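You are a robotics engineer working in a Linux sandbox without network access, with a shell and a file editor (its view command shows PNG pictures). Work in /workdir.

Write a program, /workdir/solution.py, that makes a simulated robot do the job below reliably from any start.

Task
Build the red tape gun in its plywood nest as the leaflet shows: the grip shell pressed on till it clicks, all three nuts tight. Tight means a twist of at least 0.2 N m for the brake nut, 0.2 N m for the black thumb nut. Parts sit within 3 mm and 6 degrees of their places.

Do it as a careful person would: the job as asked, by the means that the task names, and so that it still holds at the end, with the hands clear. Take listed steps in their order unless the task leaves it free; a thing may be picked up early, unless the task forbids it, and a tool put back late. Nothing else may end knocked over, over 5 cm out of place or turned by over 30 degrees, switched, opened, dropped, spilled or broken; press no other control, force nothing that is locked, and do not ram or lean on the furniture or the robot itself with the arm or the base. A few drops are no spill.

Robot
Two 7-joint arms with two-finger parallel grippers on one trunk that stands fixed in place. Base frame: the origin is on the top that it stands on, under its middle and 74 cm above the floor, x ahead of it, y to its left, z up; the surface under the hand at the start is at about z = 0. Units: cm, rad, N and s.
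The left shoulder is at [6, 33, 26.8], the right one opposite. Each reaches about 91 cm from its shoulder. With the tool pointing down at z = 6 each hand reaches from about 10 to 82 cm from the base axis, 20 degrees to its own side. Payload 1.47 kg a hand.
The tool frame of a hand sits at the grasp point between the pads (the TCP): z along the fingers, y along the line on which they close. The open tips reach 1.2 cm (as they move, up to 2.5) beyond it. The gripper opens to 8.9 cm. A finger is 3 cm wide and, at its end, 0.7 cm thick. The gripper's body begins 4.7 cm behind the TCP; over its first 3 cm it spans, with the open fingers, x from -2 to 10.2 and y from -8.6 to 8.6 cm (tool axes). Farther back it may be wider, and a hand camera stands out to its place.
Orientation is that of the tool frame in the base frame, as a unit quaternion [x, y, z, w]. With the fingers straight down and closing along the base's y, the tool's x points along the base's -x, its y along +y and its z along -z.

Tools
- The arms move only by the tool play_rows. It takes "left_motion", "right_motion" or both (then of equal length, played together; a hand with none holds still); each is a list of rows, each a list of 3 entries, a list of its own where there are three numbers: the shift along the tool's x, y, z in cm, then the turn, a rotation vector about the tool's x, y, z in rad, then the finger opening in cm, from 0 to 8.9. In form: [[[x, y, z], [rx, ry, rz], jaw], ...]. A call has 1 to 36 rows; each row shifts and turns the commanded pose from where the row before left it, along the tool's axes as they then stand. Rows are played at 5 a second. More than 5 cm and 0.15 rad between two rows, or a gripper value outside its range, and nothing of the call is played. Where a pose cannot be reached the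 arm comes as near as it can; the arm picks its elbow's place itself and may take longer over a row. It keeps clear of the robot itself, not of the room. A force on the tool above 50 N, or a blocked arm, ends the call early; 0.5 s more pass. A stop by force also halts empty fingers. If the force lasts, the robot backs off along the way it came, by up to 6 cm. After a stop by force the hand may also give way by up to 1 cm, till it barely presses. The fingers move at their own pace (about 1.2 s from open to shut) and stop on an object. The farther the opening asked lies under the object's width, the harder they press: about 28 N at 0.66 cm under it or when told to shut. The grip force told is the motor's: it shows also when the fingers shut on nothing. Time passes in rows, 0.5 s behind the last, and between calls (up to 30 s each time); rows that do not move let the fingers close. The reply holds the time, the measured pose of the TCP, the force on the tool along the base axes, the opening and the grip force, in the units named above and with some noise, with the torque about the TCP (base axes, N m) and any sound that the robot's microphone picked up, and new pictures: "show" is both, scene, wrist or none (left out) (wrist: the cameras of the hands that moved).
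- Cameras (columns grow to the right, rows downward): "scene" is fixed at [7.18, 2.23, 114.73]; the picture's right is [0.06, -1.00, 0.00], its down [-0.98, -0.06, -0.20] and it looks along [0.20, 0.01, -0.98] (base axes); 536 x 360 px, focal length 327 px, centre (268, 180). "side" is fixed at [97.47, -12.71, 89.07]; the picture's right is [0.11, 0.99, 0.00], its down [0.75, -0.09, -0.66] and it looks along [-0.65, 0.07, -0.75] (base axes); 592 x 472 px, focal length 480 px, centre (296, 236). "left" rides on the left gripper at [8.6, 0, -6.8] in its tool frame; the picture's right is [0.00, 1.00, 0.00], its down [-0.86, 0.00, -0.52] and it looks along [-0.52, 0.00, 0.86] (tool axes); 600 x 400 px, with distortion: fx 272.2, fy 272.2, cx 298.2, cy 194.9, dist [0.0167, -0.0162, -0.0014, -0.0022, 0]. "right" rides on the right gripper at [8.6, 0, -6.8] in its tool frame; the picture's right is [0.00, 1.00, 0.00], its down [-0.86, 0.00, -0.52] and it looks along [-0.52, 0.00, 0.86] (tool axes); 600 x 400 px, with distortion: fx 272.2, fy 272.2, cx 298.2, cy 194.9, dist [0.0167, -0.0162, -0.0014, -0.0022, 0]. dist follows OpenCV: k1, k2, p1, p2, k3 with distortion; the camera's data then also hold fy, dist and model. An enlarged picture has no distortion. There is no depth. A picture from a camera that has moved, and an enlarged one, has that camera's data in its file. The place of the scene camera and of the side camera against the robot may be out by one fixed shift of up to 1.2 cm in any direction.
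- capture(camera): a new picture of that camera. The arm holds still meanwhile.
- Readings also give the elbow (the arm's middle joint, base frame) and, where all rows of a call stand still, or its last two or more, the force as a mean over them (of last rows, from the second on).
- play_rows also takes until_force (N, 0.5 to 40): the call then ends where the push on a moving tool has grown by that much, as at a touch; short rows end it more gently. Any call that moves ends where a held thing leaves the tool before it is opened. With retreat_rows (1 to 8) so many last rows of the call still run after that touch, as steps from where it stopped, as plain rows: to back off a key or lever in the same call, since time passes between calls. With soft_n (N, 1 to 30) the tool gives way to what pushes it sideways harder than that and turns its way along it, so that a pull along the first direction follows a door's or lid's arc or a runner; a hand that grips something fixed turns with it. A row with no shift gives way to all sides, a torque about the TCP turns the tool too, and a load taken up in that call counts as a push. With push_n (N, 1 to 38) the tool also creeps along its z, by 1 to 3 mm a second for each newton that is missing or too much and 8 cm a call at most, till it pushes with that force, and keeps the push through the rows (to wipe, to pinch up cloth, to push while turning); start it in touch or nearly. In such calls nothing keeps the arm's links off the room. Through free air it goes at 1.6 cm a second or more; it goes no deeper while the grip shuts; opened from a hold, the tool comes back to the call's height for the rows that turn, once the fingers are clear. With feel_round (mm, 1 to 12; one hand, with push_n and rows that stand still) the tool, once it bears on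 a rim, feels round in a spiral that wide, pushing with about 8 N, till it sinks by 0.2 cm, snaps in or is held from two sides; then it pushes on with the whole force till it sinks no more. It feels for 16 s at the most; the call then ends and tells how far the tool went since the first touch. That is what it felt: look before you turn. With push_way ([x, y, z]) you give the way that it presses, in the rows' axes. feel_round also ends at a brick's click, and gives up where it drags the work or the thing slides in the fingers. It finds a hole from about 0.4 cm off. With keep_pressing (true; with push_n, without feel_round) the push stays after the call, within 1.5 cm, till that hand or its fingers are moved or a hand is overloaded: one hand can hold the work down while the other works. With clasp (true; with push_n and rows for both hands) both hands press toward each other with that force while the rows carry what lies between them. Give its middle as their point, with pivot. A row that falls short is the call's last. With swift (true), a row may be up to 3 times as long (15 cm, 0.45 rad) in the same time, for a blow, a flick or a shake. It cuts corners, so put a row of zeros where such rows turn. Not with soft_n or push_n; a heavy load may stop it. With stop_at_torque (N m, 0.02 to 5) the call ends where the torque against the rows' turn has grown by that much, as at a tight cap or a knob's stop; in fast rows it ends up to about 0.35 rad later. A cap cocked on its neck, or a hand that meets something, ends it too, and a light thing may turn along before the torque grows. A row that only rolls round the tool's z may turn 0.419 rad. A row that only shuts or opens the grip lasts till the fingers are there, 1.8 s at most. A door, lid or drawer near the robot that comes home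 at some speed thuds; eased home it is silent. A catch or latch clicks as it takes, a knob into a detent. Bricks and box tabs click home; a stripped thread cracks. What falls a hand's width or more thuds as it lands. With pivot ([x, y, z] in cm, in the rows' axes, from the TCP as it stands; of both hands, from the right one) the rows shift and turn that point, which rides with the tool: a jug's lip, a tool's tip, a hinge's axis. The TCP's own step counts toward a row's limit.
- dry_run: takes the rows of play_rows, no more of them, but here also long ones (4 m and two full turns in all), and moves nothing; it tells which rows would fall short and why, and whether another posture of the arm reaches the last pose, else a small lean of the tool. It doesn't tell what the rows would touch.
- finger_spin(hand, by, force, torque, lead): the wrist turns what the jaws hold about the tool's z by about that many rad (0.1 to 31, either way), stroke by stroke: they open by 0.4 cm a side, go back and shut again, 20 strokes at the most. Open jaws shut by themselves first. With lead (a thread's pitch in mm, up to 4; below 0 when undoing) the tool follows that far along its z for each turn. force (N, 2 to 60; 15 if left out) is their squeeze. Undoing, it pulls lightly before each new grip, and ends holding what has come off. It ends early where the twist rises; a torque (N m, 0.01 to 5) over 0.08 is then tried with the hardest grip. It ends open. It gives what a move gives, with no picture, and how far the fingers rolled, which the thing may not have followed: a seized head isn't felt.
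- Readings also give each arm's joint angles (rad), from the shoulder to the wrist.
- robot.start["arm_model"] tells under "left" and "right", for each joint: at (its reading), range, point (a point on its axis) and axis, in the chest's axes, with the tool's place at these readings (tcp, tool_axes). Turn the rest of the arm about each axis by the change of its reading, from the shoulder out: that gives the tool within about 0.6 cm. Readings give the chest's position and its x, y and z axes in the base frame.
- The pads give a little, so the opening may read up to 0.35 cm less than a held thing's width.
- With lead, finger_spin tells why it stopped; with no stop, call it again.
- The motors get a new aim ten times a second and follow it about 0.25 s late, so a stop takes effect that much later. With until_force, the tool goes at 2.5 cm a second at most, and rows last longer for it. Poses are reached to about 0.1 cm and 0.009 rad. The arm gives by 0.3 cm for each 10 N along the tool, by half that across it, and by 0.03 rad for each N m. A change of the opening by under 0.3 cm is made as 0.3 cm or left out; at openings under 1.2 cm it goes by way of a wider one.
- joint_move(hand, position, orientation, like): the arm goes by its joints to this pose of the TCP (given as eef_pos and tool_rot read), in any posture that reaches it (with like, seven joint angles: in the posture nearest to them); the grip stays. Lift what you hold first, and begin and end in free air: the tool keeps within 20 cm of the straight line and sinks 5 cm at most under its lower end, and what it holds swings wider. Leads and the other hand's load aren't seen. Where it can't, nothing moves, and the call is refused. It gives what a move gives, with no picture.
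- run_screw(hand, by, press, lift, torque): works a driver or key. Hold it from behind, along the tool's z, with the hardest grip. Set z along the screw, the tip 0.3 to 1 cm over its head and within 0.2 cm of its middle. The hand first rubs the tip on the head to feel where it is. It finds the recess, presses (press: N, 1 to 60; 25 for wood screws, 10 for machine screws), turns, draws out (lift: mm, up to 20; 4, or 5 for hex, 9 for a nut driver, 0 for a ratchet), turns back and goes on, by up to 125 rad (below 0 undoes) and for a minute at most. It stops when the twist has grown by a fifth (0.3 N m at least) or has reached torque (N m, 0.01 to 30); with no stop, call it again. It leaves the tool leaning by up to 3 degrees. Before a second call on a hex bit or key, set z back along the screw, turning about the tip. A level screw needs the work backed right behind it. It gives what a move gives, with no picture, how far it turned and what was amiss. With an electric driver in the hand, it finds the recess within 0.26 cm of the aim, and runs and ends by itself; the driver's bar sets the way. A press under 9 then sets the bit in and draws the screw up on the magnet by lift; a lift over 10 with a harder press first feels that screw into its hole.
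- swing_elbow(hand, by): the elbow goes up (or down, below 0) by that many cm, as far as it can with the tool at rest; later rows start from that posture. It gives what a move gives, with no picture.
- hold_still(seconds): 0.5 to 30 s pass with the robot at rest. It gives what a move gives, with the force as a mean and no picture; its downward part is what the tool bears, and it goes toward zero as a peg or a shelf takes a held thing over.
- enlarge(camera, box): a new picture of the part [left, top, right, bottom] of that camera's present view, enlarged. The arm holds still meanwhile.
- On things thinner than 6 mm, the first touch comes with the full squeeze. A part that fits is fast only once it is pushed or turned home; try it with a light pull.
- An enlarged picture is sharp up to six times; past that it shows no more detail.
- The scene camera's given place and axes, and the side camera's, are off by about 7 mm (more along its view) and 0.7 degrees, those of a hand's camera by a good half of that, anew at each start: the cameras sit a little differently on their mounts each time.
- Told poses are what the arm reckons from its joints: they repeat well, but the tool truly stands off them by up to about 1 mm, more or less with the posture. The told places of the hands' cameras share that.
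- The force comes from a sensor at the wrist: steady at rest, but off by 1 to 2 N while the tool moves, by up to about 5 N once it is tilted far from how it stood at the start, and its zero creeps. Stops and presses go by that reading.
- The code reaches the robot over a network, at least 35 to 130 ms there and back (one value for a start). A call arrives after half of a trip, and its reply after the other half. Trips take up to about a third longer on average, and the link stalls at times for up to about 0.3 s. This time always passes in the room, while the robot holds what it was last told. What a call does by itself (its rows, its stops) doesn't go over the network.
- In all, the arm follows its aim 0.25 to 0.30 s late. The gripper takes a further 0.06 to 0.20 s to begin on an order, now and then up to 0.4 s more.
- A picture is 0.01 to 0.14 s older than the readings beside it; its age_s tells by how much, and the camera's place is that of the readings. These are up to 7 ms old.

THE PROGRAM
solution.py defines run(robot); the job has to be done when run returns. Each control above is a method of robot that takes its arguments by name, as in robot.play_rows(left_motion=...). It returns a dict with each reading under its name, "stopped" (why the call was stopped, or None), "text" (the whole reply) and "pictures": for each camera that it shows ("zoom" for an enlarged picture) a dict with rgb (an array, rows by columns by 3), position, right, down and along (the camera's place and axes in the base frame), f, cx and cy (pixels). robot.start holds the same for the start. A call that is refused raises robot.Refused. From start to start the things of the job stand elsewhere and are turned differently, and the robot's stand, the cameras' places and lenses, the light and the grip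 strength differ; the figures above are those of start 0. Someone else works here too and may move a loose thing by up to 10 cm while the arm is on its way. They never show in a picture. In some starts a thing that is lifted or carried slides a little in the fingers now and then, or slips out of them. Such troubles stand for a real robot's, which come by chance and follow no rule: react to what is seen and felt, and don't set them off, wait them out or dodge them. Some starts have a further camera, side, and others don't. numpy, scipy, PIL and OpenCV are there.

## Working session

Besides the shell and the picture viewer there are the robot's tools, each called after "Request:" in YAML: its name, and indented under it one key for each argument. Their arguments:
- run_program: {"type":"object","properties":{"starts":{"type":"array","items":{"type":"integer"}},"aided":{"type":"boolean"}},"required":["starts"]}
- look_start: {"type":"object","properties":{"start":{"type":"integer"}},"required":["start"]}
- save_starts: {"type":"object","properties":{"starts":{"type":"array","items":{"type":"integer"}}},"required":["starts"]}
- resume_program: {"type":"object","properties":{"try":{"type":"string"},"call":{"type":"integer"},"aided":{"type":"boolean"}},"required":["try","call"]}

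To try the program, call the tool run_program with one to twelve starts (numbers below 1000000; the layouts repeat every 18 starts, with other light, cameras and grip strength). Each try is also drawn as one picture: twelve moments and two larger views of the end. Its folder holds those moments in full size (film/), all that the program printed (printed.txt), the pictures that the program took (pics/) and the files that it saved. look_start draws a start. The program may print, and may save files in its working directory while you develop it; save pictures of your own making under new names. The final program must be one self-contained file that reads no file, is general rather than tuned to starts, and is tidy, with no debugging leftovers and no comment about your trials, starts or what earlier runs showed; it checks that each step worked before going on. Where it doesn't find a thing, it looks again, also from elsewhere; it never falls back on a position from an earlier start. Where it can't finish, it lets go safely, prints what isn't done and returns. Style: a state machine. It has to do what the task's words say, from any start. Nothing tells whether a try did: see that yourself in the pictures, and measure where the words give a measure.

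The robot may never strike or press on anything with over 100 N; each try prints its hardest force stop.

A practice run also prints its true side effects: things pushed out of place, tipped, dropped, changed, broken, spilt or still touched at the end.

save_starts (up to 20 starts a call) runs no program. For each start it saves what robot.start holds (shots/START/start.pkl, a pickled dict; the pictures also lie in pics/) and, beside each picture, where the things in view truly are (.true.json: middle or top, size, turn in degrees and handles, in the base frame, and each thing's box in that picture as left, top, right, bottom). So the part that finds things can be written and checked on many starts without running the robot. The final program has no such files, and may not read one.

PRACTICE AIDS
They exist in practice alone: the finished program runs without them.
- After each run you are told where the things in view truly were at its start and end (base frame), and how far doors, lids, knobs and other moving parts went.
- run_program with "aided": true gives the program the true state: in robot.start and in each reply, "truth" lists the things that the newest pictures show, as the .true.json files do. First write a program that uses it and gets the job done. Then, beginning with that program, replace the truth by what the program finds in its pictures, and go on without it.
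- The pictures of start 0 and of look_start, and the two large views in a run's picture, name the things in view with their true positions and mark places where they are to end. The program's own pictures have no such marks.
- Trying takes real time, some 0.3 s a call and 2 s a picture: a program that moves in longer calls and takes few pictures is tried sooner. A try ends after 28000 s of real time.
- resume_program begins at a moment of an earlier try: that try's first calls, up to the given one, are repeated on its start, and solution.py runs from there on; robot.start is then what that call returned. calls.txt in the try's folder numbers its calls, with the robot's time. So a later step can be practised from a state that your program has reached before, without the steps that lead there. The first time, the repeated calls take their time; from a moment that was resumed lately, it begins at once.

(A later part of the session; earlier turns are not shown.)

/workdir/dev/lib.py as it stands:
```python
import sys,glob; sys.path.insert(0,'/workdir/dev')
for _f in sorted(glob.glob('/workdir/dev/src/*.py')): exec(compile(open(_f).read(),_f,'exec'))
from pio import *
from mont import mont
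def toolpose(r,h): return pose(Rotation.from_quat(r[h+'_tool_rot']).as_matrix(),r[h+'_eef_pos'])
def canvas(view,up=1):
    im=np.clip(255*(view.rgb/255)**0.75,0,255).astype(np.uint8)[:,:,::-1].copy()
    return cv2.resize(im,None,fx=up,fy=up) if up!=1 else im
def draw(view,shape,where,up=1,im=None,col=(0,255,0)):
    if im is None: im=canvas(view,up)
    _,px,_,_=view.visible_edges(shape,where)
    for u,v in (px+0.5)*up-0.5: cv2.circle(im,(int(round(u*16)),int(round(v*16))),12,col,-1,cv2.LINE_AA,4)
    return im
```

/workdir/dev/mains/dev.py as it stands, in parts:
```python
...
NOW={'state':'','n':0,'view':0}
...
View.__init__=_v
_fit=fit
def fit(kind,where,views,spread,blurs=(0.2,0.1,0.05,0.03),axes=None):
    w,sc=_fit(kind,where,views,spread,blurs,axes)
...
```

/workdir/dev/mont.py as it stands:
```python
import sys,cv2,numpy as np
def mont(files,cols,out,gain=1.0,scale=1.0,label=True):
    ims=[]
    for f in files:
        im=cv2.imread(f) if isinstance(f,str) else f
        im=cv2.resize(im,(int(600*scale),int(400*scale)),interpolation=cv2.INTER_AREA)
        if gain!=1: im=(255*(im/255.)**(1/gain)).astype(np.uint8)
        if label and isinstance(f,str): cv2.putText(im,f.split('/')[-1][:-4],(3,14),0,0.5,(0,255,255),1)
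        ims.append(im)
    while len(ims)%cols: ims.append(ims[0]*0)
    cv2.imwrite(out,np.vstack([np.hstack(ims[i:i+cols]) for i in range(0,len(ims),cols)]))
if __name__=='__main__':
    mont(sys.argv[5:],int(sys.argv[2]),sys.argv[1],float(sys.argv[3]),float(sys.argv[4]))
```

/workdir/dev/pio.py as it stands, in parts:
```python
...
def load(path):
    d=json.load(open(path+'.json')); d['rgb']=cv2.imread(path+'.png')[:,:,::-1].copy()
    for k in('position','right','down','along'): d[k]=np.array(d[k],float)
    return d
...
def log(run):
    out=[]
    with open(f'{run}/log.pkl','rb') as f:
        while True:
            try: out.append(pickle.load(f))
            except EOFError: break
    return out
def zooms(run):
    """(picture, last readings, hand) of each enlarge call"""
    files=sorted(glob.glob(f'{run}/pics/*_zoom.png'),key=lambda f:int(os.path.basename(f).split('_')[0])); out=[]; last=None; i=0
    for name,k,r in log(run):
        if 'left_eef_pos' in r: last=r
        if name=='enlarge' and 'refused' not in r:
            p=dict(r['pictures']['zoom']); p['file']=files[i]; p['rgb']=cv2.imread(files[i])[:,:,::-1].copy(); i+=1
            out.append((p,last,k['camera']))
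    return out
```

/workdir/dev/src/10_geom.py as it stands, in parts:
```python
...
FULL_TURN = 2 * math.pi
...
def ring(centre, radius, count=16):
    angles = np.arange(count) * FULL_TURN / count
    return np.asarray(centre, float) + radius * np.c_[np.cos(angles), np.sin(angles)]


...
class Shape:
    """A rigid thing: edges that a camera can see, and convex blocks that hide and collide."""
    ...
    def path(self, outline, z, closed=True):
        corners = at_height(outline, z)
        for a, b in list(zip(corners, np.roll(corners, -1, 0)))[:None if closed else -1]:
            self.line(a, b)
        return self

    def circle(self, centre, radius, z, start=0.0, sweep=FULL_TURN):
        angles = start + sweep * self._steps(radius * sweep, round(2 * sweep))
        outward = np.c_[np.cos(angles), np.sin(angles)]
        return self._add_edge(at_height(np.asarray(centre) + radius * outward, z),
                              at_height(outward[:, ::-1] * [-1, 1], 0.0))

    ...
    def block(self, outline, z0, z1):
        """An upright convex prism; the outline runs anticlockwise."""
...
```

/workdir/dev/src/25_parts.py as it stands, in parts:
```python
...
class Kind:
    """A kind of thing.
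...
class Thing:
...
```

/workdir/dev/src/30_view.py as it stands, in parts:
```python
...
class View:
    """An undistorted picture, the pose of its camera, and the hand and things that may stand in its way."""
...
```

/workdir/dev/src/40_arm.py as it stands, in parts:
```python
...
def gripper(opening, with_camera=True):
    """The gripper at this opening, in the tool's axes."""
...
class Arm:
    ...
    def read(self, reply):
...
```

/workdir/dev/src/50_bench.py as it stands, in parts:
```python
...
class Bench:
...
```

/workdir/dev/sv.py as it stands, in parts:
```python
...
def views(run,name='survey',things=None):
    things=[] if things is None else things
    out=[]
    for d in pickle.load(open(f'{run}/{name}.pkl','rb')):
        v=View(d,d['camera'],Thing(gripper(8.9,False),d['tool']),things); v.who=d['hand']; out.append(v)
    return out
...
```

```bash
cd /workdir; sed -E "s/'right_(tool_rot|force|mean force|elbow|grip_force|joint angles)[^]']*\]?',? ?//g" runs/015_start0/printed.txt | cut -c1-250 | grep -v "choose_part\|let_go\|\] grasp\|\] carry" | head -120
```

```text
[361 t=614.2 cpu=1] approach black thumb nut
[363 t=621.0 cpu=1] locate black thumb nut
   fit black thumb nut v0 s=0.49 d=[-0.06  0.04 -0.04] r=[-0.001 -0.001 -0.011]
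   fit black thumb nut v1 s=0.42 d=[-0.03  0.03 -0.02] r=[-0.    -0.     0.005]
[370 t=629.0 cpu=1] set_down black thumb nut
   mv r to z=5.04 err=[-0.05 -0.02  0.07] rot=[0.003 0.002 0.002] F=[ 0.1  1.4 -0.2] w=2.64 
   mv r to z=2.99 err=[-0.01 -0.01  0.06] rot=[0.003 0.002 0.002] F=[ 0.   1.7 -0.2] w=2.64 
   mv r to z=10.05 err=[-0.03  0.07 -0.01] rot=[0. 0. 0.] F=[ 0.3  1.4 -0.4] w=3.23 
[376 t=643.2 cpu=2] approach black thumb nut
[378 t=645.9 cpu=2] locate black thumb nut
   fit black thumb nut v2 s=0.48 d=[0.03 0.14 0.  ] r=[0.    0.    0.003]
   fit black thumb nut v3 s=0.45 d=[-0.01  0.01  0.  ] r=[-0.    -0.     0.032]
[387 t=658.4 cpu=3] align black thumb nut
   fit black thumb nut v4 s=0.43 d=[0.01 0.01 0.02] r=[-0.004  0.01   0.005]
   fit frame v4 s=0.36 d=[ 0.13 -0.02 -0.01] r=[ 0.    -0.001 -0.001]
   fit black thumb nut v6 s=0.43 d=[0.01 0.01 0.02] r=[-0.004  0.009  0.005]
   fit frame v6 s=0.33 d=[ 0.14 -0.04 -0.01] r=[ 0.    -0.001 -0.003]
[394 t=662.0 cpu=3] lower black thumb nut
   mv r to z=10.09 err=[-0.03 -0.01  0.  ] rot=[-0.005 -0.001 -0.004] F=[0.  0.9 0. ] w=2.56 
[395 t=664.2 cpu=3] tighten black thumb nut
['t: 727.3', 'right_eef_pos: [37.83, -11.52, 9.82]', 'right_torque: [-0.15, 0.04, -0.02]', 'right_gripper_width: 3.87', 'fingers rolled: 18.5', 'strokes: 7'] None
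['t: 788.9', 'right_eef_pos: [37.87, -11.52, 9.63]', 'right_torque: [-0.11, 0.02, -0.03]', 'right_gripper_width: 3.87', 'fingers rolled: 15.708', 'strokes: 6'] None
['t: 823.5', 'right_eef_pos: [37.9, -11.51, 9.64]', 'right_torque: [-0.13, 0.0, -0.02]', 'right_gripper_width: 3.87', 'fingers rolled: 3.595', 'strokes: 4', 'stopped: the twist at the wrist rose to the torque asked for'] the twist at the wrist rose t
[400 t=826.8 cpu=3] inspect black thumb nut
   fit black thumb nut v8 s=0.49 d=[-0.1  -0.    0.01] r=[-0.001 -0.002  0.019]
[401 t=826.8 cpu=3] approach black thumb nut
[403 t=831.7 cpu=4] locate black thumb nut
   fit black thumb nut v9 s=0.49 d=[-0.06  0.03 -0.01] r=[-0.001  0.    -0.013]
   fit black thumb nut v10 s=0.43 d=[ 0.02  0.05 -0.02] r=[-0.    -0.    -0.008]
[412 t=844.2 cpu=4] align black thumb nut
   fit black thumb nut v11 s=0.38 d=[-0.02 -0.01  0.02] r=[-0.005  0.031 -0.001]
   fit frame v11 s=0.59 d=[ 0.04 -0.02 -0.02] r=[ 0.    -0.001  0.007]
   fit black thumb nut v13 s=0.42 d=[-0.02 -0.03  0.01] r=[-0.001  0.023 -0.002]
   fit frame v13 s=0.55 d=[ 0.06 -0.05 -0.02] r=[ 0.001 -0.001  0.004]
[419 t=847.8 cpu=4] lower black thumb nut
   mv r to z=10.13 err=[ 0.04 -0.01  0.51] rot=[-0.002  0.004  0.004] F=[-0.1  0.9  0.2] w=2.56 stopped in row 6 (right hand): the force on the tool changed by as much as was asked; the commanded pose now lies on the row's line, as far along as the t
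[420 t=849.6 cpu=4] tighten black thumb nut
['t: 912.8', 'right_eef_pos: [39.73, -21.25, 10.37]', 'right_torque: [-0.06, 0.02, -0.03]', 'right_gripper_width: 3.87', 'fingers rolled: 18.675', 'strokes: 7'] None
['t: 974.5', 'right_eef_pos: [39.68, -21.24, 9.95]', 'right_torque: [-0.03, 0.02, -0.03]', 'right_gripper_width: 3.87', 'fingers rolled: 15.708', 'strokes: 6'] None
['t: 1019.5', 'right_eef_pos: [39.66, -21.28, 9.8]', 'right_torque: [-0.06, 0.01, -0.04]', 'right_gripper_width: 3.87', 'fingers rolled: 6.336', 'strokes: 5', 'stopped: the twist at the wrist rose to the torque asked for'] the twist at the wrist rose
[425 t=1022.5 cpu=5] inspect black thumb nut
   fit black thumb nut v15 s=0.33 d=[-0.03  0.04  0.29] r=[-0.002 -0.001 -0.013]
[426 t=1022.5 cpu=5] approach brake pad
[428 t=1027.3 cpu=5] locate brake pad
   fit brake pad v16 s=0.78 d=[0.03 0.01 0.  ] r=[-0. -0. -0.]
   fit brake pad v17 s=0.72 d=[-0.03 -0.   -0.  ] r=[ 0. -0.  0.]
[437 t=1040.4 cpu=6] align brake pad
   fit brake pad v18 s=0.70 d=[-0.03  0.01  0.  ] r=[-0.002 -0.001 -0.   ]
   fit frame v18 s=0.73 d=[-0.09 -0.03  0.01] r=[ 0.     0.001 -0.001]
   fit brake pad v20 s=0.70 d=[-0.03  0.01  0.  ] r=[-0.002 -0.002 -0.   ]
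   fit frame v20 s=0.67 d=[-0.07 -0.04  0.01] r=[ 0.     0.    -0.001]
[444 t=1043.9 cpu=6] lower brake pad
   mv r to z=10.70 err=[ 0.03  0.04 -0.01] rot=[ 0.    -0.003 -0.003] F=[ 0.2  0.5 -0.3] w=3.6 
   mv r to z=4.71 err=[0.12 0.   4.17] rot=[ 0.    -0.003 -0.003] F=[0.  0.6 0. ] w=3.6 stopped in row 7 (right hand): the force on the tool changed by as much as was asked; the commanded pose now lies on the row's line, as far along as the tool got
[448 t=1050.9 cpu=6] inspect brake pad
   fit brake pad v22 s=0.56 d=[ 0.01  0.01 -0.23] r=[ 0.001 -0.    -0.   ]
[449 t=1050.9 cpu=6] approach tape hub
[479 t=1069.4 cpu=10] locate tape hub
   fit tape hub v23 s=0.50 d=[0.   0.05 0.03] r=[-0.  0.  0.]
   fit tape hub v24 s=0.45 d=[-0.02 -0.01  0.  ] r=[-0.001  0.    -0.   ]
[486 t=1077.7 cpu=11] set_down tape hub
   mv l to z=7.84 err=[ 0.09  0.04 -0.11] rot=[-0.002 -0.002 -0.003] F=[0.4 0.7 0.2] w=2.08 
   mv l to z=5.79 err=[ 0.14 -0.09  0.06] rot=[-0.002 -0.002 -0.003] F=[0.6 0.3 1.5] w=2.08 stopped in row 8 (left hand): the force on the tool changed by as much as was asked; the commanded pose now lies on the row's line, as far along as the tool g
   mv l to z=12.84 err=[0.   0.04 0.02] rot=[0. 0. 0.] F=[0.3 0.5 0.4] w=2.88 
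[491 t=1087.0 cpu=11] approach tape hub
[495 t=1099.8 cpu=12] locate tape hub
   fit tape hub v25 s=0.45 d=[ 0.13 -0.08 -0.01] r=[ 0.001 -0.    -0.001]
   fit tape hub v26 s=0.43 d=[ 0.   -0.03 -0.01] r=[-0. -0. -0.]
[504 t=1112.1 cpu=14] align tape hub
   fit tape hub v27 s=0.42 d=[0.02 0.01 0.  ] r=[-0.    -0.001  0.   ]
   fit frame v27 s=0.56 d=[-0.02 -0.    0.01] r=[-0.     0.001 -0.003]
   fit tape hub v29 s=0.43 d=[0.02 0.01 0.  ] r=[ 0.    -0.001 -0.   ]
   fit frame v29 s=0.57 d=[-0.05  0.01  0.01] r=[ 0.     0.001 -0.002]
[511 t=1115.7 cpu=14] lower tape hub
   mv r to z=14.08 err=[ 0.01  0.03 -0.02] rot=[ 0.005  0.002 -0.002] F=[ 0.1  0.3 -0.7] w=2.08 
   mv r to z=7.28 err=[0.01 0.01 0.01] rot=[ 0.003 -0.005 -0.002] F=[0.4 0.4 0. ] w=2.08 
[515 t=1124.9 cpu=14] inspect tape hub
   fit tape hub v31 s=0.48 d=[ 0.02  0.01 -0.06] r=[-0.001 -0.001 -0.   ]
[516 t=1124.9 cpu=14] approach tape roll
[518 t=1130.0 cpu=14] locate tape roll
   fit tape roll v32 s=0.64 d=[-0.02 -0.02 -0.07] r=[-0.001  0.002 -0.001]
   fit tape roll v33 s=0.60 d=[0.03 0.04 0.01] r=[ 0.001 -0.    -0.   ]
[527 t=1143.1 cpu=15] align tape roll
   fit tape roll v34 s=0.61 d=[-0.09 -0.03  0.01] r=[ 0.002  0.002 -0.   ]
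   fit frame v34 s=0.51 d=[-0.01  0.   -0.01] r=[ 0.001 -0.    -0.003]
   fit tape roll v36 s=0.58 d=[-0.09 -0.03  0.01] r=[ 0.002  0.003 -0.   ]
   fit frame v36 s=0.52 d=[-0.04  0.02 -0.02] r=[ 0.001 -0.    -0.002]
[534 t=1146.7 cpu=15] lower tape roll
   mv r to z=9.72 err=[ 0.03 -0.   -0.06] rot=[0.004 0.001 0.   ] F=[ 0.2  0.5 -1.1] w=1.09 
   mv r to z=7.52 err=[ 0.05 -0.04  0.12] rot=[-0.004 -0.     0.   ] F=[ 0.3  0.3 -1. ] w=1.09 
[538 t=1154.1 cpu=16] inspect tape roll
   fit tape roll v38 s=0.67 d=[ 0.09 -0.09 -0.01] r=[-0.     0.001  0.   ]
[539 t=1154.1 cpu=16] approach brake spring
[541 t=1157.4 cpu=16] locate brake spring
   fit brake spring v39 s=0.52 d=[ 0.06  0.02 -0.  ] r=[-0.  0. -0.]
   fit brake spring v40 s=0.51 d=[-0.01  0.03 -0.  ] r=[-0. -0.  0.]
[550 t=1169.2 cpu=17] align brake spring
   fit brake spring v41 s=0.40 d=[-0.07  0.01  0.01] r=[ 0.003 -0.001  0.   ]
   fit frame v41 s=0.52 d=[-0.01 -0.02 -0.01] r=[ 0.     0.    -0.003]
   fit brake spring v43 s=0.40 d=[-0.04  0.01  0.02] r=[-0.     0.007  0.   ]
   fit frame v43 s=0.52 d=[-0.03  0.01  0.01] r=[ 0.001  0.001 -0.002]
[557 t=1172.8 cpu=17] lower brake spring
   mv r to z=11.13 err=[-0.06  0.05 -0.05] rot=[ 0.    -0.001  0.   ] F=[ 0.4  0.5 -0.2] w=1.44 
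   mv r to z=8.37 err=[-0.05  0.01 -0.01] rot=[ 0.    -0.001  0.   ] F=[ 0.2  0.3 -0.4] w=1.44 
[561 t=1180.2 cpu=17] inspect brake spring
   fit brake spring v45 s=0.43 d=[-0.   -0.01 -0.05] r=[ 0.001  0.    -0.   ]
[562 t=1180.2 cpu=17] approach brass washer
[564 t=1183.9 cpu=18] locate brass washer
   fit brass washer v46 s=0.62 d=[-0.03 -0.02  0.  ] r=[ 0. -0.  0.]
   fit brass washer v47 s=0.70 d=[0.01 0.   0.01] r=[-0.  0. -0.]
[573 t=1196.0 cpu=19] align brass washer
   fit brass washer v48 s=0.64 d=[ 0.01  0.01 -0.01] r=[-0.001 -0.001 -0.   ]
   fit frame v48 s=0.55 d=[-0.05  0.03 -0.01] r=[ 0.001  0.    -0.002]
   fit brass washer v50 s=0.63 d=[ 0.01  0.01 -0.01] r=[-0.001 -0.001 -0.   ]
   fit frame v50 s=0.49 d=[-0.05  0.    0.01] r=[ 0.     0.001 -0.   ]
[580 t=1199.5 cpu=19] lower brass washer
   mv r to z=10.71 err=[ 0.01  0.03 -0.03] rot=[ 0.005 -0.001 -0.002] F=[ 0.2  0.6 -0.3] w=2.11 
   mv r to z=9.11 err=[0.01 0.04 0.02] rot=[-0.004 -0.002 -0.003] F=[-0.1  0.4 -0.2] w=2.11 
[584 t=1206.4 cpu=19] inspect brass washer
   fit brass washer v52 s=0.69 d=[ 0.02  0.   -0.07] r=[-0.001  0.     0.   ]
```

View /workdir/runs/015_start0/film.png

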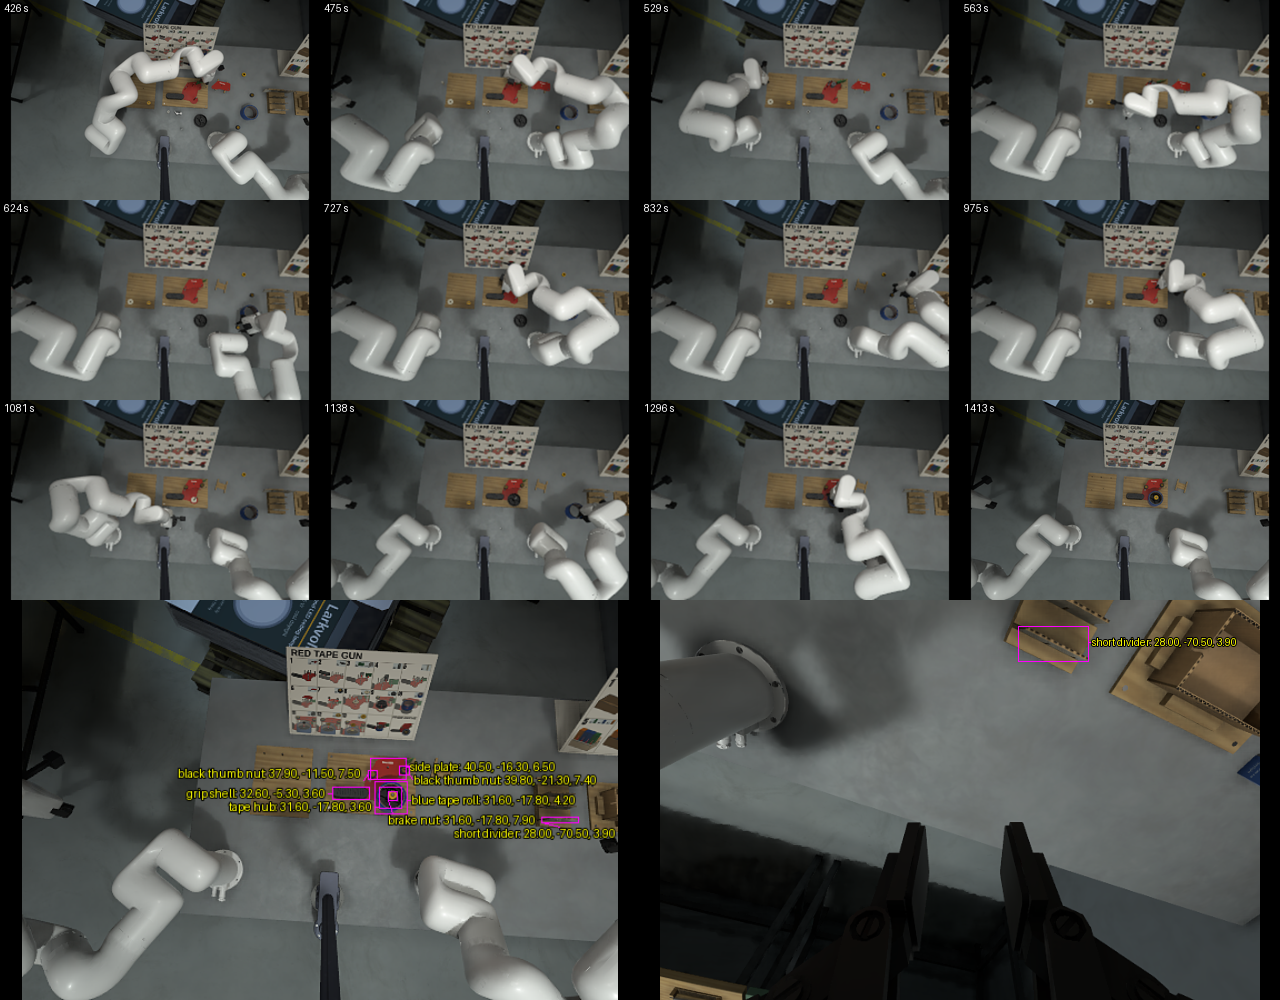

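```bash
cd /workdir && python dev/mont.py pics/m.png 4 1 0.8 runs/015_start0/fit_0{04,08,13,15,20,22,29,31,36,38,43,45,50,52,57,59}.jpg
```

```text
(no output)
```

View /workdir/pics/m.png

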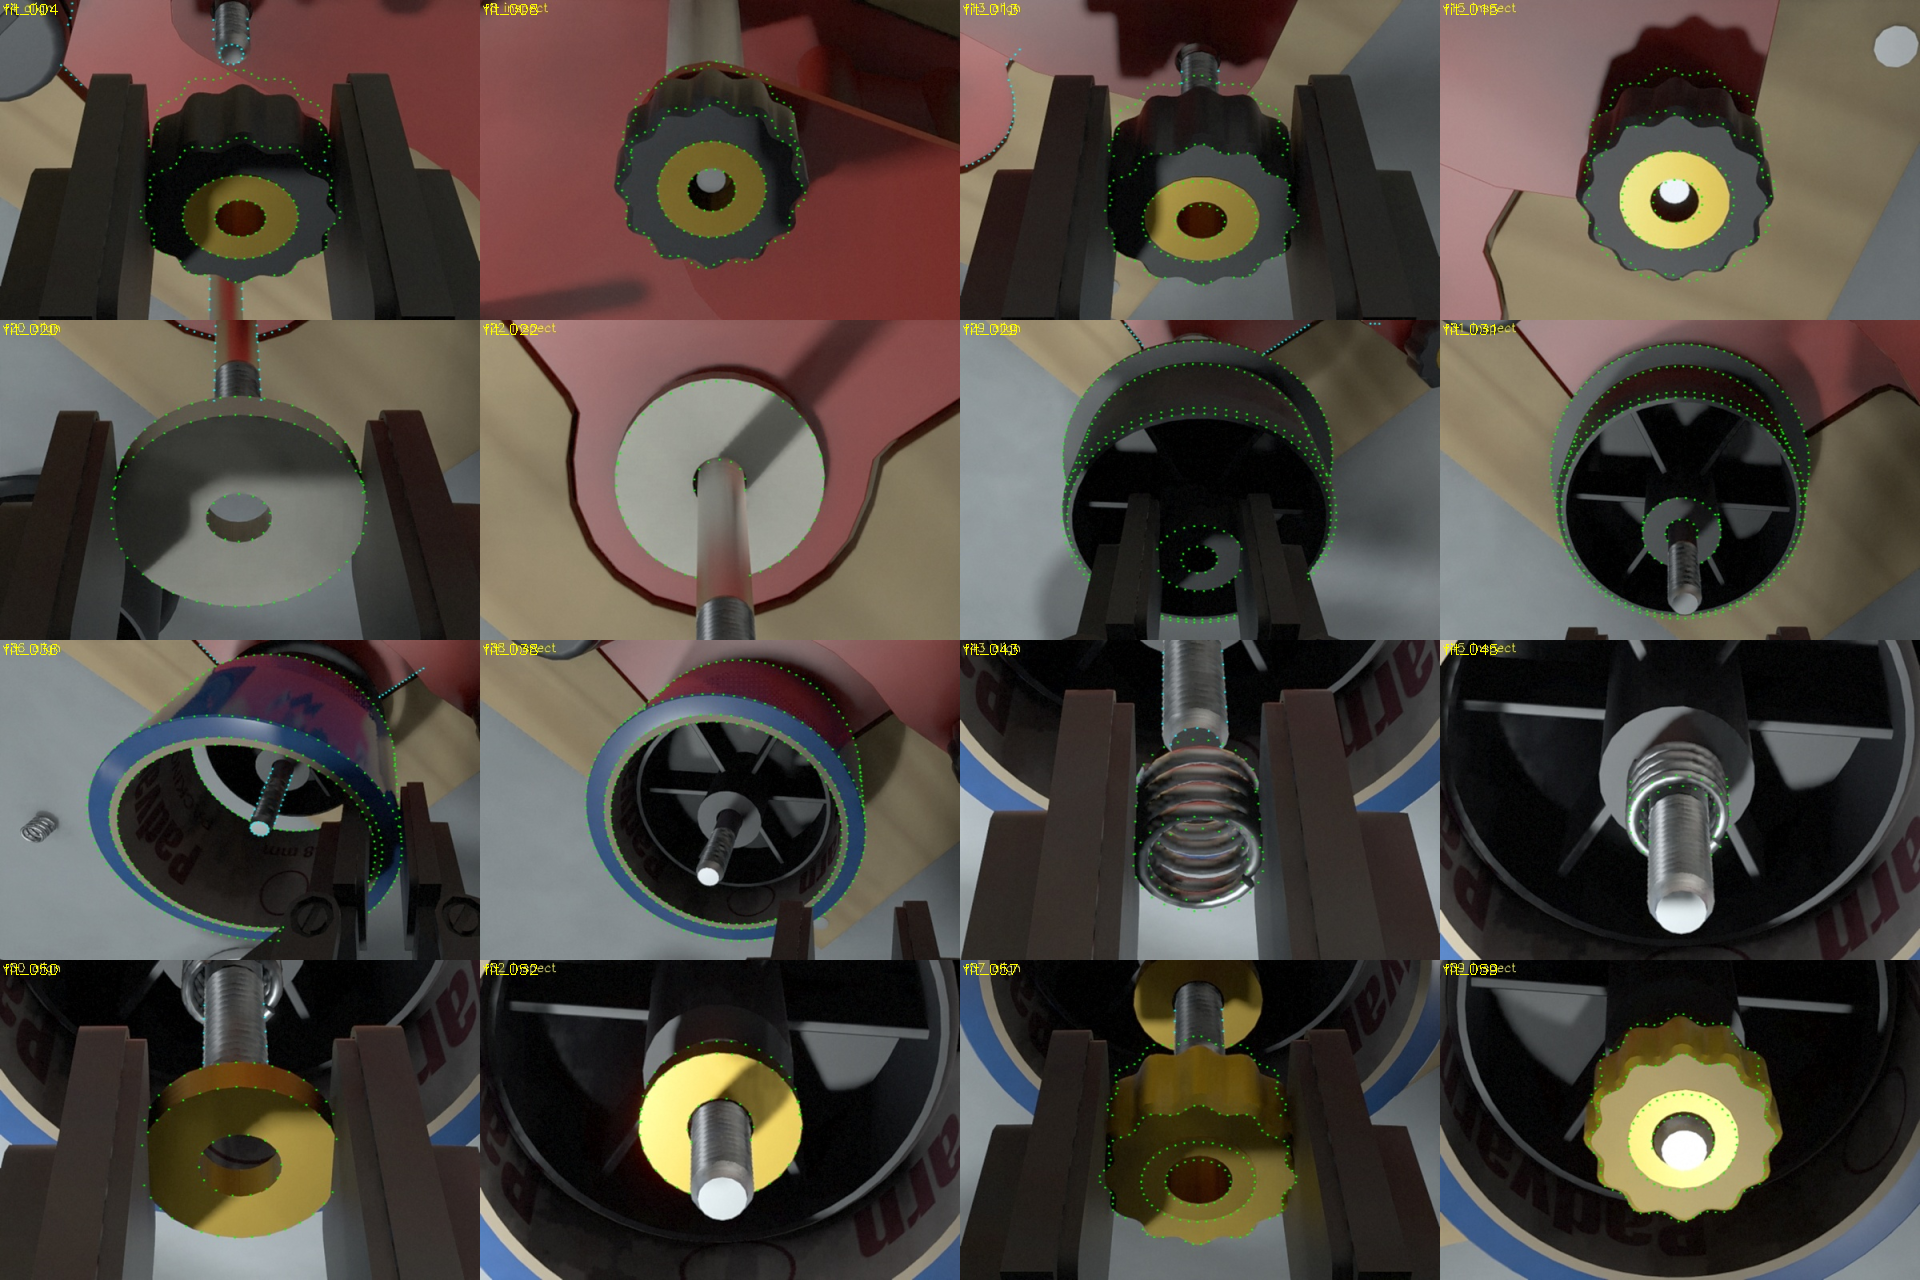

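```bash
cd /workdir && cat > dev/rv.py <<'E'
exec(open('/workdir/dev/lib.py').read())
import pickle,io
np.set_printoptions(suppress=True,linewidth=200,precision=3)
def rviews(run):
    D=[]; f=open(f'{run}/views.pkl','rb')
    while True:
        try: D.append(pickle.load(f))
        except EOFError: break
    files=sorted(glob.glob(f'{run}/pics/*_zoom.png'),key=lambda f:int(os.path.basename(f).split('_')[0]))
    files=files[len(files)-len(D):]
    for d,fn in zip(D,files): d['file']=fn
    return D
def rview(D,no,things=None,width=8.9):
    d=dict(D[no]); d['rgb']=cv2.imread(d['file'])[:,:,::-1].copy()
    return View(d,d['camera'],Thing(gripper(round(d.get('width',width),1),False),d['tool']),things or [])
class U(pickle.Unpickler):
    def persistent_load(s,p): return None if p[0]=='robot' else globals()[p[1]] if p[0]=='g' else np.zeros(p[1],np.uint8)
def rstate(run,n,name='*'):
    return U(open(glob.glob(f'{run}/st_{n:04d}_{name}.pkl')[0],'rb')).load()[0]
E
sed -i "s/                     jpg=cv2.imencode.*/                     width=NOW.get('width',8.9)),f)/" dev/mains/dev.py && python - <<'E'
p='/workdir/dev/mains/dev.py'; s=open(p).read()
s=s.replace("_fit=fit\n","_bv=Bench.view\ndef bv(s,arm,pts): NOW['width']=arm.width; return _bv(s,arm,pts)\nBench.view=bv\n_fit=fit\n")
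open(p,'w').write(s)
exec(open('/workdir/dev/rv.py').read())
run='/workdir/runs/015_start0'; D=rviews(run); print(len(D),len(glob.glob(run+'/pics/*_zoom.png')))
def mk(zb,zt,r,rt,hole,amp=0.07):
    a=np.arange(72)*FULL_TURN/72; L=lambda r:(r+amp*np.cos(12*a))[:,None]*ring((0,0),1.0,72)
    s=Shape(.12).path(L(rt),zt).path(L(r),zb).block(ring((0,0),r-.08),zb,zt); s.circle((0,0),.75,1.5).circle((0,0),hole,1.5)
    return Kind('n',s)
cases=[]
for no,n,hole in((4,387,.33),(11,412,.33),(55,596,.43),(2,378,.33),(9,403,.33),(53,587,.43)):
    j=rstate(run,n); cases.append((rview(D,no,width=2.6 if no in(4,11,55) else 3.8),j.part.where,hole))
def sc(**k):
    P=dict(zb=.35,zt=1.45,r=1.25,rt=1.22); P.update(k)
    return np.array([fit(mk(hole=h,**P),w,[v],(.15,.1,.03,.01,.01,.05),(.12,.06,.03,.02))[1] for v,w,h in cases])
for k,vals in(('zb',(.07,.2,.25,.3,.35,.4,.45)),('zt',(1.4,1.45,1.5)),('r',(1.19,1.22,1.25,1.28)),('rt',(1.13,1.16,1.19,1.22,1.25)),('amp',(.05,.06,.07,.08))):
    for v in vals: s=sc(**{k:v}); print(k,v,s.round(2),s.mean().round(3))
E
```

```text
60 61
zb 0.07 [0.45 0.45 0.41 0.43 0.46 0.45] 0.444
zb 0.2 [0.45 0.48 0.44 0.46 0.48 0.48] 0.464
zb 0.25 [0.48 0.54 0.46 0.45 0.49 0.53] 0.492
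zb 0.3 [0.53 0.57 0.52 0.48 0.56 0.51] 0.528
zb 0.35 [0.55 0.58 0.53 0.49 0.57 0.54] 0.545
zb 0.4 [0.55 0.53 0.5  0.46 0.55 0.47] 0.51
zb 0.45 [0.48 0.51 0.46 0.44 0.53 0.48] 0.482
zt 1.4 [0.51 0.42 0.36 0.49 0.55 0.55] 0.48
zt 1.45 [0.55 0.58 0.53 0.49 0.57 0.54] 0.545
zt 1.5 [0.56 0.61 0.52 0.54 0.61 0.69] 0.587
r 1.19 [0.47 0.53 0.46 0.43 0.51 0.51] 0.484
r 1.22 [0.54 0.54 0.48 0.47 0.53 0.57] 0.522
r 1.25 [0.55 0.58 0.53 0.49 0.57 0.54] 0.545
r 1.28 [0.53 0.59 0.54 0.48 0.51 0.53] 0.532
rt 1.13 [0.42 0.44 0.4  0.4  0.43 0.49] 0.429
rt 1.16 [0.53 0.55 0.46 0.46 0.48 0.54] 0.504
rt 1.19 [0.54 0.55 0.48 0.55 0.62 0.67] 0.57
rt 1.22 [0.55 0.58 0.53 0.49 0.57 0.54] 0.545
rt 1.25 [0.48 0.54 0.48 0.51 0.55 0.58] 0.525
amp 0.05 [0.52 0.55 0.5  0.49 0.56 0.54] 0.526
amp 0.06 [0.54 0.58 0.52 0.5  0.56 0.54] 0.539
amp 0.07 [0.55 0.58 0.53 0.49 0.57 0.54] 0.545
amp 0.08 [0.53 0.56 0.51 0.5  0.57 0.54] 0.534
```

```bash
cd /workdir
python - <<'E'
exec(open('/workdir/dev/lib.py').read())
L=log('/workdir/runs/015_start0'); last=None
for n,k,r in L:
    if 449<r.get('n',0)<=488:
        t=(r['n'],n,list(k)[0][:5],r['text'][:200].replace('\n',' | ') if n=='dry_run' else r.get(list(k)[0][:-7]+'_tool_rot'))
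        if last is None or t[1:3]!=last[1:3] or str(t[3])[:60]!=str(last[3])[:60]: print(*t)
        last=t
E
```

```text
450 dry_run right every row is in reach
451 play_rows right [0.98, 0.2, -0.001, -0.002]
452 dry_run left_ left hand would fall short: row 12 (row 12: the arm would meet the other arm; short by 5.8 cm and 0.0 rad; another posture of the arm reaches the last pose)
453 dry_run left_ left hand would fall short: row 10, 12 (row 10: the arm would meet the other arm; short by 0.3 cm and 0.0 rad; another posture of the arm reaches the last pose)
454 dry_run left_ left hand would fall short: row 12 (row 12: the arm would meet the other arm; short by 5.7 cm and 0.0 rad; another posture of the arm reaches the last pose)
455 dry_run left_ left hand would fall short: row 11, 12 (row 11: the arm would meet the other arm; short by 12.6 cm and 0.0 rad; another posture of the arm reaches the last pose)
457 dry_run left_ left hand would fall short: row 12 (row 12: the arm would meet the other arm; short by 6.1 cm and 0.0 rad; another posture of the arm reaches the last pose)
460 dry_run left_ left hand would fall short: row 11, 12 (row 11: the arm would meet the other arm; short by 12.7 cm and 0.0 rad; another posture of the arm reaches the last pose)
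461 dry_run left_ left hand would fall short: row 12 (row 12: the arm would meet the other arm; short by 5.2 cm and 0.0 rad; another posture of the arm reaches the last pose)
464 dry_run left_ left hand would fall short: row 11, 12 (row 11: the arm would meet the other arm; short by 12.4 cm and 0.0 rad; another posture of the arm reaches the last pose)
465 dry_run left_ left hand would fall short: row 12 (row 12: the arm would meet the other arm; short by 5.8 cm and 0.0 rad; another posture of the arm reaches the last pose)
466 dry_run left_ left hand would fall short: row 10, 12 (row 10: the arm would meet the other arm; short by 0.3 cm and 0.0 rad; another posture of the arm reaches the last pose)
467 dry_run left_ left hand would fall short: row 12 (row 12: the arm would meet the other arm; short by 5.7 cm and 0.0 rad; another posture of the arm reaches the last pose)
468 dry_run left_ left hand would fall short: row 11, 12 (row 11: the arm would meet the other arm; short by 12.6 cm and 0.0 rad; another posture of the arm reaches the last pose)
470 dry_run left_ left hand would fall short: row 12 (row 12: the arm would meet the other arm; short by 6.1 cm and 0.0 rad; another posture of the arm reaches the last pose)
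473 dry_run left_ left hand would fall short: row 11, 12 (row 11: the arm would meet the other arm; short by 12.7 cm and 0.0 rad; another posture of the arm reaches the last pose)
474 dry_run left_ left hand would fall short: row 12 (row 12: the arm would meet the other arm; short by 5.2 cm and 0.0 rad; another posture of the arm reaches the last pose)
477 dry_run left_ left hand would fall short: row 11, 12 (row 11: the arm would meet the other arm; short by 12.4 cm and 0.0 rad; another posture of the arm reaches the last pose)
478 dry_run left_ every row is in reach
479 play_rows left_ [0.7, -0.699, 0.105, 0.104]
480 enlarge camer None
481 play_rows left_ [0.701, -0.698, 0.105, 0.104]
482 enlarge camer None
483 play_rows left_ [0.701, -0.698, 0.105, 0.104]
485 play_rows left_ [-0.698, 0.701, -0.105, -0.104]
486 play_rows left_ [-0.698, 0.701, -0.104, -0.105]
487 dry_run left_ every row is in reach
488 play_rows left_ [-0.698, 0.7, -0.107, -0.106]
```

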